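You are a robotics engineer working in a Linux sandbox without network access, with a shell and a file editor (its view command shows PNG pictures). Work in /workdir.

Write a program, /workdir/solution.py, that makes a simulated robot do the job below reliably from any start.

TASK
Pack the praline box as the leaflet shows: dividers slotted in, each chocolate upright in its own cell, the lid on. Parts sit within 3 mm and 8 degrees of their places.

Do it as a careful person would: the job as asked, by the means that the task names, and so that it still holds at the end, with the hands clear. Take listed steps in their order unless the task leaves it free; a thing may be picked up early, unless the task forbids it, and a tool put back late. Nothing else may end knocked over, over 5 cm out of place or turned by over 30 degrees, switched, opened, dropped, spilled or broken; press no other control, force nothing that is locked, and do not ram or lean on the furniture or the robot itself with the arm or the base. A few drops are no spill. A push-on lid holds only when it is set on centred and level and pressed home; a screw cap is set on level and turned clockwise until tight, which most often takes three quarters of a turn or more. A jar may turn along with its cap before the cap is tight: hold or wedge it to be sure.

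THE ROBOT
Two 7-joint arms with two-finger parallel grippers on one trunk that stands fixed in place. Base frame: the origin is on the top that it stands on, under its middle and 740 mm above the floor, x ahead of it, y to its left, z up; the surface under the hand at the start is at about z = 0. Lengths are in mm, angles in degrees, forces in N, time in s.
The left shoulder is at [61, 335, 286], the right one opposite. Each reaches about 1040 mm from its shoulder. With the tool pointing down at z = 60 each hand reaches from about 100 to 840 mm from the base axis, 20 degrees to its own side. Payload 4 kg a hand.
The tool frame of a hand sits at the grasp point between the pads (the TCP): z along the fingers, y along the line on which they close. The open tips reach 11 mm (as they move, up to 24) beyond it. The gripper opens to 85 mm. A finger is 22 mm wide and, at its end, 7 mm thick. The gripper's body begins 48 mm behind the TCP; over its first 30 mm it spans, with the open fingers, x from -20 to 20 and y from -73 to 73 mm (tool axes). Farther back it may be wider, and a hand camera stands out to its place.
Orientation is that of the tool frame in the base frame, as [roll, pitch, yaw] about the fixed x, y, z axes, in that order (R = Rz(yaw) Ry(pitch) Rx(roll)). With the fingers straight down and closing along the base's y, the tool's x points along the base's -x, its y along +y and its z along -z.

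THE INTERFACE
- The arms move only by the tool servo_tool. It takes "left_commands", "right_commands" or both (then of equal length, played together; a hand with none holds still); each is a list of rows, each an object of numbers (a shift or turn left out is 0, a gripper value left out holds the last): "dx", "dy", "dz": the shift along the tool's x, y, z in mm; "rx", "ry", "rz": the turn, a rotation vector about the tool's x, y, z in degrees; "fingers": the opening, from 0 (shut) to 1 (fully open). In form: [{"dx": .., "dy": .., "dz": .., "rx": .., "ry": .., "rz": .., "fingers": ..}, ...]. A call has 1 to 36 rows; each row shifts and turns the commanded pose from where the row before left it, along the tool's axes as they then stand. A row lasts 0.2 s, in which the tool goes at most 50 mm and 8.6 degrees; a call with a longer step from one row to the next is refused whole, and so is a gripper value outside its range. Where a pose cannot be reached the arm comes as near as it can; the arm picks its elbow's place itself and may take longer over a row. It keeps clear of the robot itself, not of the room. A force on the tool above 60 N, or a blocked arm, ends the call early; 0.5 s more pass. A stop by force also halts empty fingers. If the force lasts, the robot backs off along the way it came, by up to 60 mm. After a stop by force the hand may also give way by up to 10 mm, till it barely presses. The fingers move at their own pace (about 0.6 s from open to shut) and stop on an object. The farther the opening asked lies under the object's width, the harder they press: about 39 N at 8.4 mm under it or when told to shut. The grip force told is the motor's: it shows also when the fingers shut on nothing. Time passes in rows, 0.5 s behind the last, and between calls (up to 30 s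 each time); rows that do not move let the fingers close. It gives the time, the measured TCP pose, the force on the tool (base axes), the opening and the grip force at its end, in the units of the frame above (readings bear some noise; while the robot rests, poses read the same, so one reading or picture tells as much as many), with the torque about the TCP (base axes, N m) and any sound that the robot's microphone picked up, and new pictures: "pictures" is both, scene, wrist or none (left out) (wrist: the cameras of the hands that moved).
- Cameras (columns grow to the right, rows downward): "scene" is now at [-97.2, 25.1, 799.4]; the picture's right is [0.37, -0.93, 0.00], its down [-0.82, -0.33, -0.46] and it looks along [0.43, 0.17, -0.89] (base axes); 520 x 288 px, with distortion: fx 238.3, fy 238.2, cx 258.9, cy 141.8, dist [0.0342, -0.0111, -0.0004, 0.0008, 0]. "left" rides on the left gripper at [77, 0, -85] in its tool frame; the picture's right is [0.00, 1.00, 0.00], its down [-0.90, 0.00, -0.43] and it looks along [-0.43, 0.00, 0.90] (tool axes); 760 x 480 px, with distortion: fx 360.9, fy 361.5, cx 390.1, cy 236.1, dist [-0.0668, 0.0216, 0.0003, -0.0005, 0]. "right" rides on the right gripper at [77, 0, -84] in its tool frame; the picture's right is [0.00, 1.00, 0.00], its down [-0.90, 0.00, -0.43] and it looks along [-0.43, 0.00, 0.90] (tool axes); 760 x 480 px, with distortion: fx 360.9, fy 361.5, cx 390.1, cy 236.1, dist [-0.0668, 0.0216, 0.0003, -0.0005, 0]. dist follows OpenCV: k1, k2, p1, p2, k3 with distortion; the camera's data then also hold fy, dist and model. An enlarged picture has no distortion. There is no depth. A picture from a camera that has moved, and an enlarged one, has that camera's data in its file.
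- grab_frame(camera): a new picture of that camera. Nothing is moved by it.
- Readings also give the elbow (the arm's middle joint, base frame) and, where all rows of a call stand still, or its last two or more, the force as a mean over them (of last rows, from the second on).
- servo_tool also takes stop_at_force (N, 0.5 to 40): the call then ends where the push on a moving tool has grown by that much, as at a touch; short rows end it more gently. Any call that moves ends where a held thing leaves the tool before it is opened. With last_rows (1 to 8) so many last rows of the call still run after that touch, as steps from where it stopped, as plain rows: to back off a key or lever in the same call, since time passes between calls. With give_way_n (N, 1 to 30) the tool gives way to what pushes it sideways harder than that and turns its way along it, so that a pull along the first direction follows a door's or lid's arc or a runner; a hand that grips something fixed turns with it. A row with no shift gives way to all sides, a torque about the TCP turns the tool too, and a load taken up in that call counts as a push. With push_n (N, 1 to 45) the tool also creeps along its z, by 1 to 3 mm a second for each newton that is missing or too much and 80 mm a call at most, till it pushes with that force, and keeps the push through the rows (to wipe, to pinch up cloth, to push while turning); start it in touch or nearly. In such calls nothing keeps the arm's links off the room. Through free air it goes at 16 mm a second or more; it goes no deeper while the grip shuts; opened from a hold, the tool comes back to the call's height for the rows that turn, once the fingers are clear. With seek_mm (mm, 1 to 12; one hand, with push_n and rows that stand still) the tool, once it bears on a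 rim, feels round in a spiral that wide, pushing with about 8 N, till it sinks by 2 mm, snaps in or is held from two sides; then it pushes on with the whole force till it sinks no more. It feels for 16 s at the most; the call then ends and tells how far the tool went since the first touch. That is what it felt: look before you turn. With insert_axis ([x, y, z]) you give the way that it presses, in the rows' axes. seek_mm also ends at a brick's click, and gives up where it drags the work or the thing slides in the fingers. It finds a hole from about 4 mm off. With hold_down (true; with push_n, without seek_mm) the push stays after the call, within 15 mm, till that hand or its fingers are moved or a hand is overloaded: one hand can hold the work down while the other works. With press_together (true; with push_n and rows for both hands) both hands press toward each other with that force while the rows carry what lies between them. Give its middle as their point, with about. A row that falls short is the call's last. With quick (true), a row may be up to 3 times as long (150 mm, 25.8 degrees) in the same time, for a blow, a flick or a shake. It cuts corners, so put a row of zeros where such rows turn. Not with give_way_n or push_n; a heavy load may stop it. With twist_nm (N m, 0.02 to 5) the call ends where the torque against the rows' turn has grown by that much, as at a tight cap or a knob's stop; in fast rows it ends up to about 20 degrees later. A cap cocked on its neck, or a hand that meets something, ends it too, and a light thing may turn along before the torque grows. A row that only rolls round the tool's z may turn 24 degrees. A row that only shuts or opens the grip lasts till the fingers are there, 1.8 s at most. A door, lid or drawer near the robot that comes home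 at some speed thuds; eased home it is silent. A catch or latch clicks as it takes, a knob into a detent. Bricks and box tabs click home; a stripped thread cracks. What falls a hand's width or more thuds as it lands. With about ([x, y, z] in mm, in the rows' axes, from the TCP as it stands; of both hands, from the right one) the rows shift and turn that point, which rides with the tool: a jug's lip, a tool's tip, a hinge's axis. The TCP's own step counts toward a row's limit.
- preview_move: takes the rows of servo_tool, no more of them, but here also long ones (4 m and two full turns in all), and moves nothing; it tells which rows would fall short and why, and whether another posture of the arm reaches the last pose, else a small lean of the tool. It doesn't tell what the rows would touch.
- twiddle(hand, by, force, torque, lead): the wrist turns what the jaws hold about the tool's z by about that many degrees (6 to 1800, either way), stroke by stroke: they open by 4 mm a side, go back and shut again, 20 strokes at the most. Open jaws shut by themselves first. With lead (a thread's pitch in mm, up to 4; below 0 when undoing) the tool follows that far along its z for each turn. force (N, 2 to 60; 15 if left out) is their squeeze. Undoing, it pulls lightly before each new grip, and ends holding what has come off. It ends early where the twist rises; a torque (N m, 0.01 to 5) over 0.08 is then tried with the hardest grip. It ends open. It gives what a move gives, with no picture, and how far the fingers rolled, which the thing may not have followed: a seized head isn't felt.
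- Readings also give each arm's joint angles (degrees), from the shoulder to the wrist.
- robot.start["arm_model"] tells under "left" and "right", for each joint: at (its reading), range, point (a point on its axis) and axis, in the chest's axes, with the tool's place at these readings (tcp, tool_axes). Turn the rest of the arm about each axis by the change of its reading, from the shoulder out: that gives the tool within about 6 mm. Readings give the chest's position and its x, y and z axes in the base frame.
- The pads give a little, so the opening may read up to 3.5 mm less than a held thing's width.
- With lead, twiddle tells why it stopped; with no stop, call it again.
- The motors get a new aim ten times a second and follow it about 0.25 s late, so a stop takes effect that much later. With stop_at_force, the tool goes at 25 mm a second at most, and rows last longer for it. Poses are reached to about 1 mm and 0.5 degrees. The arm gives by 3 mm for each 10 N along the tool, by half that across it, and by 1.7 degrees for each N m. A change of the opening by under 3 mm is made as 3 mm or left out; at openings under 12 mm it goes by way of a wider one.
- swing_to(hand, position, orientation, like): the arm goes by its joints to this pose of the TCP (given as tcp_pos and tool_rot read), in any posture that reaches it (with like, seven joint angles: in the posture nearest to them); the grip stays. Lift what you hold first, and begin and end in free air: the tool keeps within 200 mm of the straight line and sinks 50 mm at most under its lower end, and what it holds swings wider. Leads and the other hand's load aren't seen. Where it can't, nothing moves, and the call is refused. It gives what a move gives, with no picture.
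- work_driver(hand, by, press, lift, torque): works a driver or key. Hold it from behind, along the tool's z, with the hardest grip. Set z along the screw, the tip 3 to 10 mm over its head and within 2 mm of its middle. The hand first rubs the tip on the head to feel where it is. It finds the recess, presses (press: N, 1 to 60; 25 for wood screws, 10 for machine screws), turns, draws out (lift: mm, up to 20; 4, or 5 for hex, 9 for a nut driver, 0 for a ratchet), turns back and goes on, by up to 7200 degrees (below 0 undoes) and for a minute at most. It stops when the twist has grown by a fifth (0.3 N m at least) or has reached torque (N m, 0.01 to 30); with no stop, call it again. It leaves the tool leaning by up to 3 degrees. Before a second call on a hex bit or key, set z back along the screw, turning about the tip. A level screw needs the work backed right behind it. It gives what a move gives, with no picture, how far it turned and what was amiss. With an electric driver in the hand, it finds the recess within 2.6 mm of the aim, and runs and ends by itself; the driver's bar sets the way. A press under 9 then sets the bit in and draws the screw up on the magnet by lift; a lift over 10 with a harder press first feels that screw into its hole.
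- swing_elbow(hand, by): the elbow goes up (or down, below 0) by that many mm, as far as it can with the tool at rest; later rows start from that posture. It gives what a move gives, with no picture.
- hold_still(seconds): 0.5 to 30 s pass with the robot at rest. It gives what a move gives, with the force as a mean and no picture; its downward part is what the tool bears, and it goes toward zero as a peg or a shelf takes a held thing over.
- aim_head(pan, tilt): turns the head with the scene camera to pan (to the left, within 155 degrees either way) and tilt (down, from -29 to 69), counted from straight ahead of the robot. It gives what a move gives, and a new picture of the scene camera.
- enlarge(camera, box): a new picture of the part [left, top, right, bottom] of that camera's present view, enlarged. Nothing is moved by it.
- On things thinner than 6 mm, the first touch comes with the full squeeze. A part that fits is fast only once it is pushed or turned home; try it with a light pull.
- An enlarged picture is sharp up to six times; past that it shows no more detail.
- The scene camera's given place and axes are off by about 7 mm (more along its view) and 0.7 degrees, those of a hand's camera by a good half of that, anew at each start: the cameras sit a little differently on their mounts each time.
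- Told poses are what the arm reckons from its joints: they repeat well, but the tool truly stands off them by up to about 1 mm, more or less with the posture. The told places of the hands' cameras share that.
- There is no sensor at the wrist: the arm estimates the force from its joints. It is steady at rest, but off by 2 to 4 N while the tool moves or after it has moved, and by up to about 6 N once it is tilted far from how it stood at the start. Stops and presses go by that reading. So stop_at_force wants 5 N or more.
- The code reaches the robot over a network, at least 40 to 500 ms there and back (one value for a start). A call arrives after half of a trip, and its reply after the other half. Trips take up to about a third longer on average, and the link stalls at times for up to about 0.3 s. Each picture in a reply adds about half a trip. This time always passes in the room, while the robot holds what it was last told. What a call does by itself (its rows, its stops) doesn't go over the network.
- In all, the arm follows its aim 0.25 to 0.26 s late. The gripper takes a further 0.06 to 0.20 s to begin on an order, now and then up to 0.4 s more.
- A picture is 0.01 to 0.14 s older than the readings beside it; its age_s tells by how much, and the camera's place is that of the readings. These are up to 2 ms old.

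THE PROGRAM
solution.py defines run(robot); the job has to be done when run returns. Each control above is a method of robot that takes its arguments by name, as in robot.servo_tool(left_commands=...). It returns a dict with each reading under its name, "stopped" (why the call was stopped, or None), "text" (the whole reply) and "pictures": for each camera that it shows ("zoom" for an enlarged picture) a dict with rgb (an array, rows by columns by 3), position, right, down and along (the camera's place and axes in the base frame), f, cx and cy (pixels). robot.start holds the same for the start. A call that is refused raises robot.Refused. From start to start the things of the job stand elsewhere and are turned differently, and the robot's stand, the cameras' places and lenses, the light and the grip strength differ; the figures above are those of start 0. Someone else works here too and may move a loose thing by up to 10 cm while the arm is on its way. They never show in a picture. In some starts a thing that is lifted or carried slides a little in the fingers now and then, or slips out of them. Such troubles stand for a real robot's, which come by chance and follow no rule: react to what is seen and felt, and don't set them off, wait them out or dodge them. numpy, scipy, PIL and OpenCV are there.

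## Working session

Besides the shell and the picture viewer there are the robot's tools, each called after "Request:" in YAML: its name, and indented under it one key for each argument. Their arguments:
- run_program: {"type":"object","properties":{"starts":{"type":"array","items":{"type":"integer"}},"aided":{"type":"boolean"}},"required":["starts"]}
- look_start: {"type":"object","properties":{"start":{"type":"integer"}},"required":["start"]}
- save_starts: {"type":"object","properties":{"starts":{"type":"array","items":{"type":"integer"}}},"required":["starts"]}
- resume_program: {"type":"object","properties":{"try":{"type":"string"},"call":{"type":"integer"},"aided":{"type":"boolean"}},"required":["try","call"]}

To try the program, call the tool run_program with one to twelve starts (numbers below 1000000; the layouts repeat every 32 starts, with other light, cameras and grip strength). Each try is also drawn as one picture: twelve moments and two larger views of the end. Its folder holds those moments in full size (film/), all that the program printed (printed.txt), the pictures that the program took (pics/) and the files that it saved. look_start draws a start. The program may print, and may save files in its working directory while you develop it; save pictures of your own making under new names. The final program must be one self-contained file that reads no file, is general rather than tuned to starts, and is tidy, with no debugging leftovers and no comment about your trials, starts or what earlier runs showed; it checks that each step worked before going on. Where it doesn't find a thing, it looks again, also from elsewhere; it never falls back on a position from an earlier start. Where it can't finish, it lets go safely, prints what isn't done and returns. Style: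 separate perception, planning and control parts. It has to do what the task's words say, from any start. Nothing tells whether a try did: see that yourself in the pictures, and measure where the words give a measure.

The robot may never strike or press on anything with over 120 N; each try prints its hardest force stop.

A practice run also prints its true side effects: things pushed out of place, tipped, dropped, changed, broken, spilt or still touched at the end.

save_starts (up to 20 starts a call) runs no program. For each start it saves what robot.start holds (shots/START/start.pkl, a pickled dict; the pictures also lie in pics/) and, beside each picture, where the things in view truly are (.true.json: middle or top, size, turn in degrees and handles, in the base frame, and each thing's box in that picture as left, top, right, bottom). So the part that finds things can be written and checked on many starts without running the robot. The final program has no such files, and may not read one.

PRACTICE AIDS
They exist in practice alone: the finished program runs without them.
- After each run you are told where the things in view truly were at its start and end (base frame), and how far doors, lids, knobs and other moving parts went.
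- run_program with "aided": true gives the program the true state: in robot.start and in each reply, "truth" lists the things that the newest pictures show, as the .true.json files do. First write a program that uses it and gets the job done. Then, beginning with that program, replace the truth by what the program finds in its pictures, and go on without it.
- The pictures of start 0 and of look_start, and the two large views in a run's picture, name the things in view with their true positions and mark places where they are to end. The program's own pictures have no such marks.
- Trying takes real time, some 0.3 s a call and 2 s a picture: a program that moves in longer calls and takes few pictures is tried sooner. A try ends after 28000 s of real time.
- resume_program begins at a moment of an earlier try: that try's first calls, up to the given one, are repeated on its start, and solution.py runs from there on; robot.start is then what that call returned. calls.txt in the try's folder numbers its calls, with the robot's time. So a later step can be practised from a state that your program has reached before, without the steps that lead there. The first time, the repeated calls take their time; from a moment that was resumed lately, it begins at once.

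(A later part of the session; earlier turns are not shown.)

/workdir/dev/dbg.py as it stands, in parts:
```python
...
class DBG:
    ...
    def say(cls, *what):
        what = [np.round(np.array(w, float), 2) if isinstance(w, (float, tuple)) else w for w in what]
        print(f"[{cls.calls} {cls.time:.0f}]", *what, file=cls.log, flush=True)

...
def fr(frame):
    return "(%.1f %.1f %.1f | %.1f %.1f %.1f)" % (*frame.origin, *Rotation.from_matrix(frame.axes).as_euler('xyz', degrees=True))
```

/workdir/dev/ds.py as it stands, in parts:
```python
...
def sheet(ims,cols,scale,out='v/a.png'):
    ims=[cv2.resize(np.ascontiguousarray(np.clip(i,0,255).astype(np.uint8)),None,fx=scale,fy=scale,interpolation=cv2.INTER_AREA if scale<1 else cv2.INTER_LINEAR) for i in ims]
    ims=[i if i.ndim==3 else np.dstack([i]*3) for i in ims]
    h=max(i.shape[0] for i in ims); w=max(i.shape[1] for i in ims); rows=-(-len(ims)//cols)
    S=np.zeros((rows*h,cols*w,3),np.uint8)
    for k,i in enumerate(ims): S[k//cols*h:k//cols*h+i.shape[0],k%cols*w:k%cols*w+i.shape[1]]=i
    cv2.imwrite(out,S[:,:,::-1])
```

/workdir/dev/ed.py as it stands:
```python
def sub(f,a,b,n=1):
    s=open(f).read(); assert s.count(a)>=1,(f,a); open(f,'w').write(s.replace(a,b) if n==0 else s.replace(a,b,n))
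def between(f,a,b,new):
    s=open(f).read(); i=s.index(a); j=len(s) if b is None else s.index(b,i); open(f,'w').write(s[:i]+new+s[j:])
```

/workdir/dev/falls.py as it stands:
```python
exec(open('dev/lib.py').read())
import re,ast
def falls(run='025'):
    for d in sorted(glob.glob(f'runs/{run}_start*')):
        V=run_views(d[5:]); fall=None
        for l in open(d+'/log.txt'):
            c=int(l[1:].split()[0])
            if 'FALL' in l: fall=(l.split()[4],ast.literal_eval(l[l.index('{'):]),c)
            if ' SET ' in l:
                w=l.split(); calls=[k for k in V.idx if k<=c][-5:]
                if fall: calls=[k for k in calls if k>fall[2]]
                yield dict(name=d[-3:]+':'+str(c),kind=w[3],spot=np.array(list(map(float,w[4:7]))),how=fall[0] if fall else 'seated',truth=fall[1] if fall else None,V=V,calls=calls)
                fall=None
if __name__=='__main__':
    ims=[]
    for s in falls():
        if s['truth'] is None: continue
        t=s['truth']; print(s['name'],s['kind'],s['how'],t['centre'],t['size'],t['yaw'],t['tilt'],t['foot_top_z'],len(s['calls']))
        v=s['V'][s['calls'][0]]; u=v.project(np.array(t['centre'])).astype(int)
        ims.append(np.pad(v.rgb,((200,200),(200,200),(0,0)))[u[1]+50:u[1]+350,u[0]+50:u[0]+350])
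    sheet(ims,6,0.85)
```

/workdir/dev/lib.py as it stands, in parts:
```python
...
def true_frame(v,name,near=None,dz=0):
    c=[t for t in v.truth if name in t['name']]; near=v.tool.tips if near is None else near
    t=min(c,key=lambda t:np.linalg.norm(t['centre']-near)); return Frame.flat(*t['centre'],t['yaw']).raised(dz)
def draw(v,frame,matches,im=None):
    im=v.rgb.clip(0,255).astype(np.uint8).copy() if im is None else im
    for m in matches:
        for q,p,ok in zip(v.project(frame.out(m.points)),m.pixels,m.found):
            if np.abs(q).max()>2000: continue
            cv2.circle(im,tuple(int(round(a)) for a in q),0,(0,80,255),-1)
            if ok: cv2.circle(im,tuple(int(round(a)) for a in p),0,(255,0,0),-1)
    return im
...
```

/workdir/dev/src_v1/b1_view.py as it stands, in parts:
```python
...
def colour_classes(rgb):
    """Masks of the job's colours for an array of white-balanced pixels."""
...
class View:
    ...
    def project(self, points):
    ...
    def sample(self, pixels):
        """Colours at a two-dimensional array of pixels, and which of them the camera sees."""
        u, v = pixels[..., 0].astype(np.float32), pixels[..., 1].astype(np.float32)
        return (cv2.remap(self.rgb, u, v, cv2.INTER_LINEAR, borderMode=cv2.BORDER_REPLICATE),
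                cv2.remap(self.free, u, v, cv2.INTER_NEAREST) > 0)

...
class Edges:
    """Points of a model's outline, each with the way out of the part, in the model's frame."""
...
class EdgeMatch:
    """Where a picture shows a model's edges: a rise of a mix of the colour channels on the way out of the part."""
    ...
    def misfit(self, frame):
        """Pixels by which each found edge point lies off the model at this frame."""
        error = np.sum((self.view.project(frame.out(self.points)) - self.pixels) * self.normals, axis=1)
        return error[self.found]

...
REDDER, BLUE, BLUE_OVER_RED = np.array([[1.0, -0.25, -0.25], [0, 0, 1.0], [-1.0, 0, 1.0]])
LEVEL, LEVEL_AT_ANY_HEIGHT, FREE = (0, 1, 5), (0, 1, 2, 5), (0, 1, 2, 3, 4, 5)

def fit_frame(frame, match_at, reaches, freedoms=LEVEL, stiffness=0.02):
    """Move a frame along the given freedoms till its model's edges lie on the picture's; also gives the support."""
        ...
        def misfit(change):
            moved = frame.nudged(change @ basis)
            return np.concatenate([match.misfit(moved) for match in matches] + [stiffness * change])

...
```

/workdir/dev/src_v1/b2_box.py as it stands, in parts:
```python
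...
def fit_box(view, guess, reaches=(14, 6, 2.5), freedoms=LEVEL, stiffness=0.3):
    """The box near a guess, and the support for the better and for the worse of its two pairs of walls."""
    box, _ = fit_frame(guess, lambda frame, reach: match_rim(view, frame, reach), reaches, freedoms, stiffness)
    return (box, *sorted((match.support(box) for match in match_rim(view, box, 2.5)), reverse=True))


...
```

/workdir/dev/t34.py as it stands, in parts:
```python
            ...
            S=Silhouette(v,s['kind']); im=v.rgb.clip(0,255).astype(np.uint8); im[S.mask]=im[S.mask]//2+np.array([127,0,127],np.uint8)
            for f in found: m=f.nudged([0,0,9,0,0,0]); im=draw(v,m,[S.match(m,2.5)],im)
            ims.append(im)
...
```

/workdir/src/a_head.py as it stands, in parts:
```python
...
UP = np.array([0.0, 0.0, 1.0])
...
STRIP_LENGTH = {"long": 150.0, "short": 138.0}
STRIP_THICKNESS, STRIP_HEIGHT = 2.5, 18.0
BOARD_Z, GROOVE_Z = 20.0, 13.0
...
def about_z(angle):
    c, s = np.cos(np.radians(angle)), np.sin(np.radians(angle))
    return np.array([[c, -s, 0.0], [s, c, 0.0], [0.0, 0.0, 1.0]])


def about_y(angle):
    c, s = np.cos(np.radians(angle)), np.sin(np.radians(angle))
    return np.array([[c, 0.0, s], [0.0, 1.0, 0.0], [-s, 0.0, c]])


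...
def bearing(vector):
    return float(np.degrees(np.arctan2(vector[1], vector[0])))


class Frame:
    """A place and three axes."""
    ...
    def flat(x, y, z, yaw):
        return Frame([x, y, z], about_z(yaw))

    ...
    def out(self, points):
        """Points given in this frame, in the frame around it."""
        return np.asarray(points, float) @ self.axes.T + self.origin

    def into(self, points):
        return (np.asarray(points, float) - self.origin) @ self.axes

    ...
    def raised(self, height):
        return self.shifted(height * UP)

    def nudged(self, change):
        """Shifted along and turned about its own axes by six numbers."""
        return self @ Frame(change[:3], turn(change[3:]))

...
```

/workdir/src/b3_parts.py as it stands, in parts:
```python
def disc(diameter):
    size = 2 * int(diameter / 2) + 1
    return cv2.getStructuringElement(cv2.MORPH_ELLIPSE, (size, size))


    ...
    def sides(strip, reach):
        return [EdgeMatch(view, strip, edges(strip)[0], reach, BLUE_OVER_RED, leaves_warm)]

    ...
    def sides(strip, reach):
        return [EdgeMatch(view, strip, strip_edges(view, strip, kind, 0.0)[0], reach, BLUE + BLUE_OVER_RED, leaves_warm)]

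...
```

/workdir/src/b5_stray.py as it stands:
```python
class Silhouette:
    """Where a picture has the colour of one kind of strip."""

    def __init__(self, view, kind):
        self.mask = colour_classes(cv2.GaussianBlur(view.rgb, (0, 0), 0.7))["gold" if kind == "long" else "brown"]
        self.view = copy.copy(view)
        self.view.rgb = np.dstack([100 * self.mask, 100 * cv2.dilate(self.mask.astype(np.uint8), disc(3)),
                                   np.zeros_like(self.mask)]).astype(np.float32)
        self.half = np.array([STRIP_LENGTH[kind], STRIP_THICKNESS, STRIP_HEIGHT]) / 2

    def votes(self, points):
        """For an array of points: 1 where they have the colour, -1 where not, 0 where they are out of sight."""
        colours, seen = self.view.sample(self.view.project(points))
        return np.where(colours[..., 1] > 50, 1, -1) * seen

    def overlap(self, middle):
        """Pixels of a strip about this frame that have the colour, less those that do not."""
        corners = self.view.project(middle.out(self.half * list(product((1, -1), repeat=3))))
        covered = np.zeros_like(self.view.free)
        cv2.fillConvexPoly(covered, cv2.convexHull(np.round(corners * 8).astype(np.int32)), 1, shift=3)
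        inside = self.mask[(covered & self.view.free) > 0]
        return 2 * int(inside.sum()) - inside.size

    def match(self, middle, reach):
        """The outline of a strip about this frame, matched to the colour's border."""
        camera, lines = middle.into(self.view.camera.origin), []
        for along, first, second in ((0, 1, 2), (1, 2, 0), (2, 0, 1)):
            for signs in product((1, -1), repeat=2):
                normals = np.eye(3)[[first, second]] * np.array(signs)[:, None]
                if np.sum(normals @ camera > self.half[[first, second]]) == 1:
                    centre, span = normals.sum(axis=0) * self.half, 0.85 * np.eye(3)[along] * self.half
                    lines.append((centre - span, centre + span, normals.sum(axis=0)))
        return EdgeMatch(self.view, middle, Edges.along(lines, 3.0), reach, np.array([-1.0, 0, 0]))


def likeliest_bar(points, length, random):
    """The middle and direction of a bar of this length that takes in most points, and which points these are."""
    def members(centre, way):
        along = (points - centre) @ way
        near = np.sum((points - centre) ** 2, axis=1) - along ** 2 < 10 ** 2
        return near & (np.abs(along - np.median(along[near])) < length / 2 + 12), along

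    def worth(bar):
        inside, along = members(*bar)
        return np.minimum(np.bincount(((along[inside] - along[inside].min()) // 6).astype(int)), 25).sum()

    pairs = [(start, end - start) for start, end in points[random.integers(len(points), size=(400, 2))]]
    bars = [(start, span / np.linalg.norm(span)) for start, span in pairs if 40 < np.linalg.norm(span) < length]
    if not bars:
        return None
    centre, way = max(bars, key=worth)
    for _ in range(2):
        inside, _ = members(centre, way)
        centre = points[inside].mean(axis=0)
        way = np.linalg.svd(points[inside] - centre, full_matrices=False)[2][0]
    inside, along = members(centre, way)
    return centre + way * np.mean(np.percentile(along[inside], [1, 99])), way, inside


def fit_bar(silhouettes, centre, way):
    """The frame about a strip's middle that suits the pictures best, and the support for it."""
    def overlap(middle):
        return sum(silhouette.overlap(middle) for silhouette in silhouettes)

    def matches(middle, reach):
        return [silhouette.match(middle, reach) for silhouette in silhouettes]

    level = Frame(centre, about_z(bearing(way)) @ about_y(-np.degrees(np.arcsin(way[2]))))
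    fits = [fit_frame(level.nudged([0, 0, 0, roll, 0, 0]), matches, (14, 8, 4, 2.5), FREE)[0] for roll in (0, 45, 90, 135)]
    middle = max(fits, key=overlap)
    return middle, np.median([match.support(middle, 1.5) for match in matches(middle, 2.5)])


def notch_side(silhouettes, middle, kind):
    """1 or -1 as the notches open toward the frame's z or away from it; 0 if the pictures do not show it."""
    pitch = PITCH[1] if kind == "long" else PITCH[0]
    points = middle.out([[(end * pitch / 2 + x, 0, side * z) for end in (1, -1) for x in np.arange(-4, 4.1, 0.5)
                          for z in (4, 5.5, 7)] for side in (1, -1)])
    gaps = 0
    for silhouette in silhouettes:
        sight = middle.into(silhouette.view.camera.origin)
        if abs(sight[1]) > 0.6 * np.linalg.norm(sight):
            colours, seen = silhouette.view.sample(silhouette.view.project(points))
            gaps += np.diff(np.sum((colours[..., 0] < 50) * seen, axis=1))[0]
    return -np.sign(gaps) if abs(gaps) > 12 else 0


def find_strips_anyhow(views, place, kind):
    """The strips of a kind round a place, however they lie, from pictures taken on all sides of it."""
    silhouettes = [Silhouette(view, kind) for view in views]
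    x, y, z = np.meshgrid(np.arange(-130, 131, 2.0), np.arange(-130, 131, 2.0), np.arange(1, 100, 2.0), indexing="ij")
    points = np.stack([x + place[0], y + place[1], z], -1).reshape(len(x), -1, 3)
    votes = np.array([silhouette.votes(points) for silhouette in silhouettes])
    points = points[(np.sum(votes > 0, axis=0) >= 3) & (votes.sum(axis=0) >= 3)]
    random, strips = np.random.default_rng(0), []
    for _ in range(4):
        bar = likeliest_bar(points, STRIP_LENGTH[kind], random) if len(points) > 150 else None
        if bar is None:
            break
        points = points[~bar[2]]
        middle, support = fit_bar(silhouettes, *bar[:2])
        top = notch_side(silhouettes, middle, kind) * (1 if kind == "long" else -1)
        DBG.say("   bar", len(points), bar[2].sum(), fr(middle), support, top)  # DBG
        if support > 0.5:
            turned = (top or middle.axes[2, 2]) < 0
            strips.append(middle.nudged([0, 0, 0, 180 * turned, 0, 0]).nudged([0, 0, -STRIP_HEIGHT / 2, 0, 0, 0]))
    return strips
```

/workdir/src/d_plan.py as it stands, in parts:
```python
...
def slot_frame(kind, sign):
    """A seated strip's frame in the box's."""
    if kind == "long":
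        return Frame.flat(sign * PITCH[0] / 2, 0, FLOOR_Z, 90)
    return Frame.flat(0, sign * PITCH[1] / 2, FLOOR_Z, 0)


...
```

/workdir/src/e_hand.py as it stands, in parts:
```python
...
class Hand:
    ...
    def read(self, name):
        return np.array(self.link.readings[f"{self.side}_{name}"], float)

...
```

View /workdir/v/a.png

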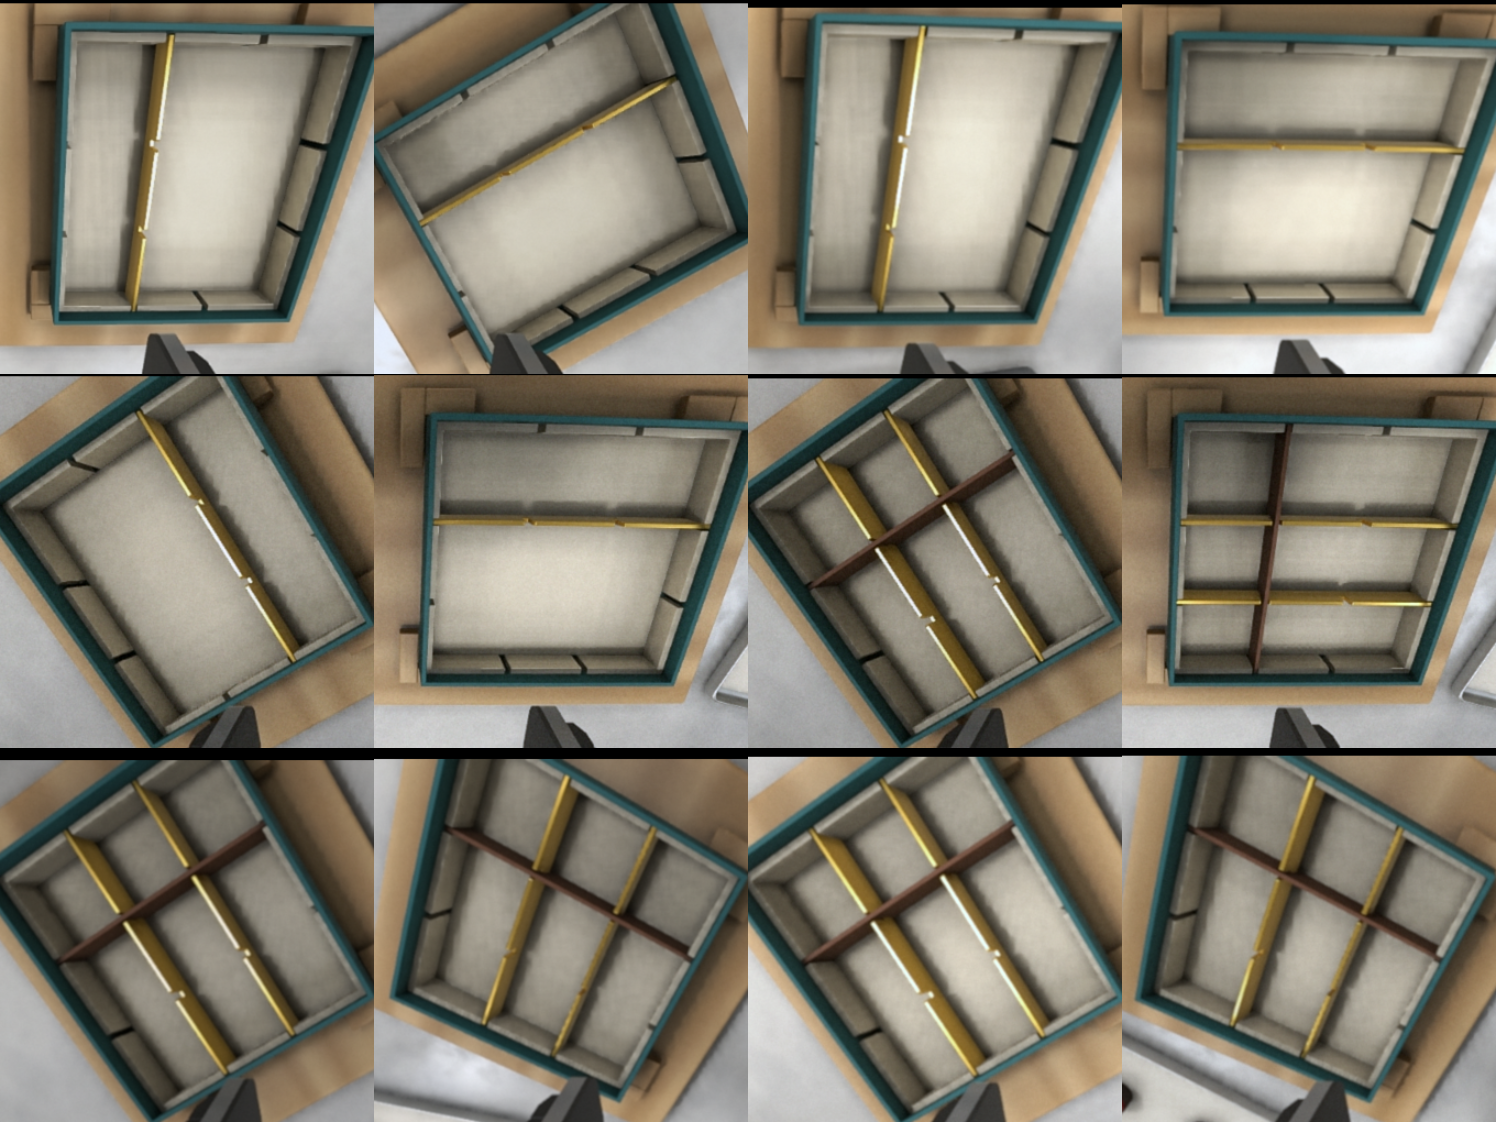

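```bash
cd /workdir && cat > /tmp/e.py <<'E'
exec(open('dev/ed.py').read())
f='src/b5_stray.py'
between(f,'class Silhouette:','def likeliest_bar','''class Silhouette:
    """Where a picture has the colour of one kind of strip."""

    def __init__(self, view, kind):
        self.mask = colour_classes(cv2.GaussianBlur(view.rgb, (0, 0), 0.7))["gold" if kind == "long" else "brown"]
        self.view = copy.copy(view)
        self.view.rgb = np.dstack([100 * self.mask, 100 * cv2.dilate(self.mask.astype(np.uint8), disc(3)),
                                   np.zeros_like(self.mask)]).astype(np.float32)

    def votes(self, points):
        """For an array of points: 1 where they have the colour, -1 where not, 0 where they are out of sight."""
        colours, seen = self.view.sample(self.view.project(points))
        return np.where(colours[..., 1] > 50, 1, -1) * seen

    def overlap(self, middle, half):
        """Pixels of a bar about this frame that have the colour, less those that do not."""
        corners = self.view.project(middle.out(half * list(product((1, -1), repeat=3))))
        covered = np.zeros_like(self.view.free)
        cv2.fillConvexPoly(covered, cv2.convexHull(np.round(corners * 8).astype(np.int32)), 1, shift=3)
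        inside = self.mask[(covered & self.view.free) > 0]
        return 2 * int(inside.sum()) - inside.size

    def match(self, middle, half, reach):
        """The outline of a bar about this frame, matched to the colour's border."""
        camera, lines = middle.into(self.view.camera.origin), []
        for along, first, second in ((0, 1, 2), (1, 2, 0), (2, 0, 1)):
            for signs in product((1, -1), repeat=2):
                normals = np.eye(3)[[first, second]] * np.array(signs)[:, None]
                if np.sum(normals @ camera > half[[first, second]]) == 1:
                    centre, span = normals.sum(axis=0) * half, 0.85 * np.eye(3)[along] * half
                    lines.append((centre - span, centre + span, normals.sum(axis=0)))
        return EdgeMatch(self.view, middle, Edges.along(lines, 3.0), reach, np.array([-1.0, 0, 0]))


def sits_in_slot(view, seat, kind):
    """Whether a picture from the side shows a strip's foot on the floor toward both ends of its seat."""
    side = np.sign(seat.into(view.camera.origin)[1]) * np.eye(3)[1]
    foot, silhouette = side * STRIP_THICKNESS / 2, Silhouette(view, kind)
    supports = [EdgeMatch(silhouette.view, seat, Edges.along([(foot + [end * 12, 0, 0], foot + [end * 60, 0, 0], side)], 2.0),
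                          4, np.array([-1.0, 0, 0])).support(seat, 2.0) for end in (1, -1)]
    DBG.say("   foot", *supports)  # DBG
    return min(supports) > 0.4


''')
between(f,'def fit_bar','def notch_side','''def fit_bar(silhouettes, centre, way, kind):
    """The frame about a strip's middle that suits the pictures best, with its overlap and its support."""
    def fit(roll, sunk):
        def overlap(frame):
            return sum(silhouette.overlap(frame, half) for silhouette in silhouettes)

        def matches(frame, reach):
            return [silhouette.match(frame, half, reach) for silhouette in silhouettes]

        half = np.array([STRIP_LENGTH[kind], STRIP_THICKNESS, STRIP_HEIGHT - sunk]) / 2
        freedoms = UNROLLED if sunk else FREE
        middle = fit_frame(level.nudged([0, 0, 0, roll, 0, 0]), matches, (14, 8, 4), freedoms)[0]
        middle = max((middle.nudged([along, 0, 0, 0, 0, 0]) for along in range(-36, 37, 3)), key=overlap)
        middle = fit_frame(middle, matches, (4, 2.5), freedoms)[0]
        support = np.median([match.support(middle, 1.5) for match in matches(middle, 2.5)])
        return middle.nudged([0, 0, -sunk / 2, 0, 0, 0]), overlap(middle), support

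    level = Frame(centre, about_z(bearing(way)) @ about_y(-np.degrees(np.arcsin(way[2]))))
    fits = [fit(roll, 0.0) for roll in (0, 45, 90, 135)] + [fit(0, BOARD_Z - GROOVE_Z)]
    return max(fits, key=lambda result: result[1])


''')
between(f,'def find_strips_anyhow',None,'''def near_strip(strip, kind, points, margin):
    half = np.array([STRIP_LENGTH[kind], STRIP_THICKNESS, STRIP_HEIGHT]) / 2
    return np.all(np.abs(strip.into(points) - half * UP) < half + margin, axis=-1)


def find_strips_anyhow(views, place, kind, known=()):
    """The strips of a kind round a place besides the known ones, however they lie, from pictures on all sides."""
    silhouettes = [Silhouette(view, kind) for view in views]
    x, y, z = np.meshgrid(np.arange(-150, 151, 2.0), np.arange(-150, 151, 2.0), np.arange(1, 100, 2.0), indexing="ij")
    points = np.stack([x + place[0], y + place[1], z], -1).reshape(len(x), -1, 3)
    votes = np.array([silhouette.votes(points) for silhouette in silhouettes])
    points = points[(np.sum(votes > 0, axis=0) >= 3) & (votes.sum(axis=0) >= 2)]
    for strip in known:
        points = points[~near_strip(strip, kind, points, 3.0)]
    random, fits = np.random.default_rng(0), []
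    for _ in range(5):
        bar = likeliest_bar(points, STRIP_LENGTH[kind], random) if len(points) > 150 else None
        if bar is None:
            break
        middle, overlap, support = fit_bar(silhouettes, *bar[:2], kind)
        top = notch_side(silhouettes, middle, kind) * (1 if kind == "long" else -1)
        turned = (middle.axes[2, 2] if abs(middle.axes[2, 2]) > 0.9 or not top else top) < 0
        strip = middle.nudged([0, 0, 0, 180 * turned, 0, 0]).nudged([0, 0, -STRIP_HEIGHT / 2, 0, 0, 0])
        DBG.say("   bar", len(points), bar[2].sum(), fr(middle), overlap, support, top)  # DBG
        points = points[~bar[2] & ~near_strip(strip, kind, points, 5.0)]
        if support > 0.45:
            fits.append((overlap, strip))
    strips = list(known)
    for _, strip in sorted(fits, key=lambda fit: -fit[0]):
        probes = strip.out([[along, 0, STRIP_HEIGHT / 2] for along in (-25, 25)])
        if not any(near_strip(other, kind, probes, 3.0).all() for other in strips):
            strips.append(strip)
    return strips[len(known):]
''')
sub('src/b1_view.py','LEVEL, LEVEL_AT_ANY_HEIGHT, FREE = (0, 1, 5), (0, 1, 2, 5), (0, 1, 2, 3, 4, 5)','LEVEL, LEVEL_AT_ANY_HEIGHT, UNROLLED, FREE = (0, 1, 5), (0, 1, 2, 5), (0, 1, 2, 4, 5), (0, 1, 2, 3, 4, 5)')
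sub('dev/t34.py','im=draw(v,m,[S.match(m,2.5)],im)','im=draw(v,m,[S.match(m,np.array([STRIP_LENGTH[s["kind"]],2.5,18])/2,2.5)],im)')
E
python3 /tmp/e.py; nproc; time python3 dev/t34.py
```

```text
2
112:71 long seated 5 3s   d5.1 dy0 tilt 1/0 
112:100 long route 5 4s * d2.2 dy0 tilt 92/93 |   d5.1 dy-0 tilt 0/0 
112:129 short over 5 1s * d2.5 dy-0 tilt 5/6 
112:158 short lift 5 1s * d1.6 dy-0 tilt 0/0 
113:66 long seated 5 1s   d1.0 dy0 tilt 2/0 
113:105 long lift 2 0s  MISSED
113:134 short over 5 1s * d0.8 dy0 tilt 6/6 
113:163 short in 5 2s   d1.2 dy0 tilt 7/6 | * d0.6 dy-0 tilt 0/0 
114:76 long seated 5 1s   d1.4 dy0 tilt 2/0 
114:104 long seated 5 2s   d2.7 dy0 tilt 0/0 |   d3.4 dy0 tilt 1/0 
114:133 short seated 5 1s   d0.8 dy-0 tilt 0/0 
114:157 short in 5 2s * d0.8 dy-0 tilt 6/6 |   d1.2 dy-0 tilt 0/0 
115:70 long route 4 1s * d1.4 dy0 tilt 15/15 
115:92 long route 5 2s   d1.6 dy0 tilt 15/15 | * d1.0 dy-0 tilt 37/38 
115:117 short over 5 2s * d0.8 dy-0 tilt 70/74 
115:142 short route 5 3s   d1.2 dy0 tilt 103/101 | * d1.2 dy-0 tilt 13/13 
116:90 long seated 5 1s   d1.4 dy0 tilt 2/0 
116:121 long seated 5 2s   d1.9 dy1 tilt 2/1 |   d1.5 dy0 tilt 2/0 
116:145 short route 5 2s * d1.1 dy-1 tilt 85/90 
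116:170 short route 5 4s * d1.8 dy0 tilt 97/99 
117:70 long seated 5 2s   d3.4 dy1 tilt 1/1 
117:99 long route 5 3s * d2.0 dy-0 tilt 0/0 
117:130 short in 5 1s * d0.3 dy-0 tilt 4/4 
117:158 short lift 5 1s * d0.7 dy1 tilt 0/0 
118:72 long route 4 3s * d3.8 dy0 tilt 0/8 |   d0.8 dy0 tilt 0/0 
118:94 long route 5 1s * d0.7 dy0 tilt 36/35 
118:118 short in 5 1s * d1.2 dy-0 tilt 2/3 
118:142 short route 5 4s * d0.7 dy-0 tilt 91/89 |   d0.4 dy-0 tilt 9/8 
119:77 long seated 5 1s   d3.6 dy0 tilt 4/1 
119:144 long seated 5 2s   d2.0 dy0 tilt 0/0 |   d3.3 dy0 tilt 3/0 
119:174 short seated 5 1s   d1.7 dy-0 tilt 1/0 
119:195 short lift 4 1s * d2.1 dy0 tilt 0/4 
120:75 long seated 5 1s   d2.6 dy0 tilt 0/0 
120:105 long seated 5 2s   d4.2 dy0 tilt 1/0 |   d4.1 dy-0 tilt 0/0 
120:133 short seated 5 1s   d2.1 dy-0 tilt 1/0 
120:158 short in 5 3s * d0.9 dy0 tilt 4/4 |   d1.4 dy-0 tilt 2/0 
121:72 long seated 5 1s   d2.6 dy1 tilt 1/0 
121:107 long lift 4 1s * d1.1 dy0 tilt 1/0 
121:138 short over 5 1s * d1.3 dy0 tilt 6/6 
121:169 short in 5 2s   d1.5 dy0 tilt 6/6 | * d0.9 dy0 tilt 13/12 
real	1m8.203s
user	1m6.284s
sys	0m3.451s
```

```bash
cd /workdir && cat > dev/t36.py <<'E'
__name__='x'
exec(open('dev/falls.py').read())
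R=[]
DBG.say=staticmethod(lambda *a: R.append(min(a[1:])))
for s in falls():
    if s['how']!='seated': continue
    for c in s['calls'][1:]:
        v=s['V'][c]
        b=true_frame(v,'praline box'); box=Frame.flat(*b.origin[:2],0,b.yaw+90); box,good,_=fit_box(v,box)
        for sign in (1,-1):
            seat=box@slot_frame(s['kind'],sign)
            if not any(s['kind'] in t['name'] and np.linalg.norm(t['centre']-seat.out([0,0,9]))<4 for t in v.truth): continue
            eye=seat.into(v.camera.origin)
            if abs(eye[1])<75: continue
            R.clear()
            for dz in (0,-2,-3,-4,-6): sits_in_slot(v,seat.raised(dz),s['kind'])
            print(s['name'],s['kind'],eye.round(),np.round(R,2))
E
python3 dev/t36.py
```

```text
112:71 long [ 56. 119. 225.] [1.   0.08 0.   0.   0.  ]
112:71 long [-94.  80. 224.] [1.   0.04 0.   0.   0.  ]
113:66 long [-55. -75. 220.] [1.   0.04 0.   0.   0.  ]
113:66 long [ 55. 118. 222.] [1. 0. 0. 0. 0.]
113:66 long [-94.  76. 221.] [1. 0. 0. 0. 0.]
114:76 long [ 56. 117. 231.] [1. 0. 0. 0. 0.]
114:76 long [-95.  79. 230.] [0.77 0.   0.   0.   0.  ]
114:104 long [ -53. -119.  231.] [0.96 0.92 0.08 0.   0.  ]
114:104 long [ 94. -82. 229.] [0.96 0.54 0.08 0.   0.  ]
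114:104 long [ 56. 115. 231.] [1. 0. 0. 0. 0.]
114:104 long [-93.  78. 231.] [0.81 0.   0.   0.   0.  ]
114:133 short [ 96. -78. 230.] [0.46 0.23 0.04 0.04 0.  ]
114:133 short [ -57. -118.  230.] [0.42 0.04 0.   0.   0.  ]
116:90 long [-56. -76. 223.] [0.96 0.   0.   0.   0.  ]
116:90 long [ 54. 117. 223.] [1.   1.   0.15 0.   0.  ]
116:90 long [-96.  76. 223.] [1.   1.   0.81 0.31 0.  ]
116:121 long [ -54. -119.  224.] [1. 0. 0. 0. 0.]
116:121 long [ 54. 117. 224.] [1.   1.   0.04 0.   0.  ]
116:121 long [-94.  79. 224.] [1.   0.96 0.77 0.19 0.  ]
117:70 long [ 56. 118. 225.] [1.   0.35 0.   0.   0.  ]
117:70 long [-97.  77. 224.] [0.88 0.58 0.   0.   0.  ]
119:77 long [ 55. 122. 228.] [1. 0. 0. 0. 0.]
119:77 long [-99.  77. 227.] [1. 0. 0. 0. 0.]
119:144 long [ -56. -116.  227.] [1. 0. 0. 0. 0.]
119:144 long [ 93. -76. 227.] [1. 0. 0. 0. 0.]
119:144 long [ 54. 119. 228.] [1. 0. 0. 0. 0.]
119:144 long [-99.  76. 228.] [0.73 0.   0.   0.   0.  ]
119:174 short [ 92. -81. 228.] [0.73 0.04 0.   0.   0.  ]
119:174 short [ -54. -124.  228.] [0. 0. 0. 0. 0.]
120:75 long [ 56. 116. 226.] [0.58 0.   0.   0.   0.  ]
120:75 long [-95.  78. 227.] [0. 0. 0. 0. 0.]
120:105 long [ -57. -117.  226.] [1. 0. 0. 0. 0.]
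120:105 long [ 93. -78. 227.] [0.65 0.   0.   0.   0.  ]
120:105 long [ 55. 115. 227.] [0.38 0.   0.   0.   0.  ]
120:105 long [-95.  76. 227.] [0.04 0.   0.   0.   0.  ]
120:133 short [ 95. -78. 226.] [0.19 0.   0.   0.   0.  ]
120:133 short [ -55. -119.  227.] [0.19 0.   0.   0.   0.  ]
121:72 long [ 56. 121. 223.] [0. 0. 0. 0. 0.]
121:72 long [-97.  82. 223.] [0.38 0.   0.   0.   0.  ]
```

```bash
cd /workdir && cat > dev/t36.py <<'E'
__name__='x'
exec(open('dev/falls.py').read())
ims=[]
def lifts(view,seat,kind):
    side=np.sign(seat.into(view.camera.origin)[1])*np.eye(3)[1]; S=Silhouette(view,kind); out=[]
    for line,o in ((side*1.25,side),(-side*1.25+18*UP,-side)):
        for end in (1,-1):
            m=EdgeMatch(S.view,seat,Edges.along([(line+[end*12,0,0],line+[end*60,0,0],o)],2.0),7,np.array([-1.,0,0]))
            a,b=m.misfit(seat),m.misfit(seat.raised(1))
            out.append(np.median(a/(a-b)) if m.found.mean()>0.3 else np.nan)
    return np.round(out,1)
for s in falls():
    if s['how']!='seated': continue
    for c in s['calls'][1:]:
        v=s['V'][c]
        b=true_frame(v,'praline box'); box=Frame.flat(*b.origin[:2],0,b.yaw+90); box,good,_=fit_box(v,box)
        for sign in (1,-1):
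            seat=box@slot_frame(s['kind'],sign)
            if not any(s['kind'] in t['name'] and np.linalg.norm(t['centre']-seat.out([0,0,9]))<4 for t in v.truth): continue
            eye=seat.into(v.camera.origin)
            if abs(eye[1])<100: continue
            l=lifts(v,seat,s['kind']); print(s['name'],s['kind'],eye.round(),l)
            if s['name'] in ('119:174','121:72','120:133','120:105'):
                im=v.rgb.clip(0,255).astype(np.uint8); u=v.project(seat.origin).astype(int); S=Silhouette(v,s['kind']); im2=im.copy(); im2[S.mask]=im[S.mask]//2+np.array([127,0,127],np.uint8)
                for I in (im,im2):
                    I=cv2.resize(I[u[1]-50:u[1]+50,u[0]-50:u[0]+50],None,fx=4,fy=4)
                    side=np.sign(eye[1])
                    for q in v.project(seat.out([[x,y,z] for x in range(-60,60,4) for y,z in ((side*1.25,0),(-side*1.25,18))])): cv2.circle(I,tuple(np.round((q-u+50+.5)*4-.5).astype(int)),1,(0,0,255),-1)
                    ims.append(I)
sheet(ims[:8],4,0.9)
E
python3 dev/t36.py
```

```text
112:71 long [ 56. 119. 225.] [ 1.8  0.9 -0.3 -0.7]
113:66 long [ 55. 118. 222.] [1.4 1.9 0.4 0.9]
114:76 long [ 56. 117. 231.] [ 1.2  1.8 -0.5  0.3]
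114:104 long [ -53. -119.  231.] [ 0.1 -0.  -2.5 -3.3]
114:104 long [ 56. 115. 231.] [ 1.2  1.6 -0.4  0.4]
114:133 short [ -57. -118.  230.] [ 2.7  2.2 -0.3 -0.2]
116:90 long [ 54. 117. 223.] [ 0.1  0.  -0.9 -1. ]
116:121 long [ -54. -119.  224.] [ 0.5  0.8  0.3 -2.9]
116:121 long [ 54. 117. 224.] [ 0.   0.1 -1.1 -1. ]
117:70 long [ 56. 118. 225.] [ 1.   1.2  0.6 -0. ]
119:77 long [ 55. 122. 228.] [ 1.5  1.4 -0.8 -0.5]
119:144 long [ -56. -116.  227.] [ 1.5  1.1  0.9 -2.6]
119:144 long [ 54. 119. 228.] [ 1.9  1.8 -0.1  0.3]
119:174 short [ -54. -124.  228.] [3.6 3.6 1.8 1.8]
120:75 long [ 56. 116. 226.] [ 2.1  2.4 -0.   0.6]
120:105 long [ -57. -117.  226.] [ 1.5  1.4 -2.5 -3.4]
120:105 long [ 55. 115. 227.] [2.2 2.7 0.1 0.6]
120:133 short [ -55. -119.  227.] [2.8 2.5 1.  0.7]
121:72 long [ 56. 121. 223.] [3.1 3.4 1.  1.3]
```

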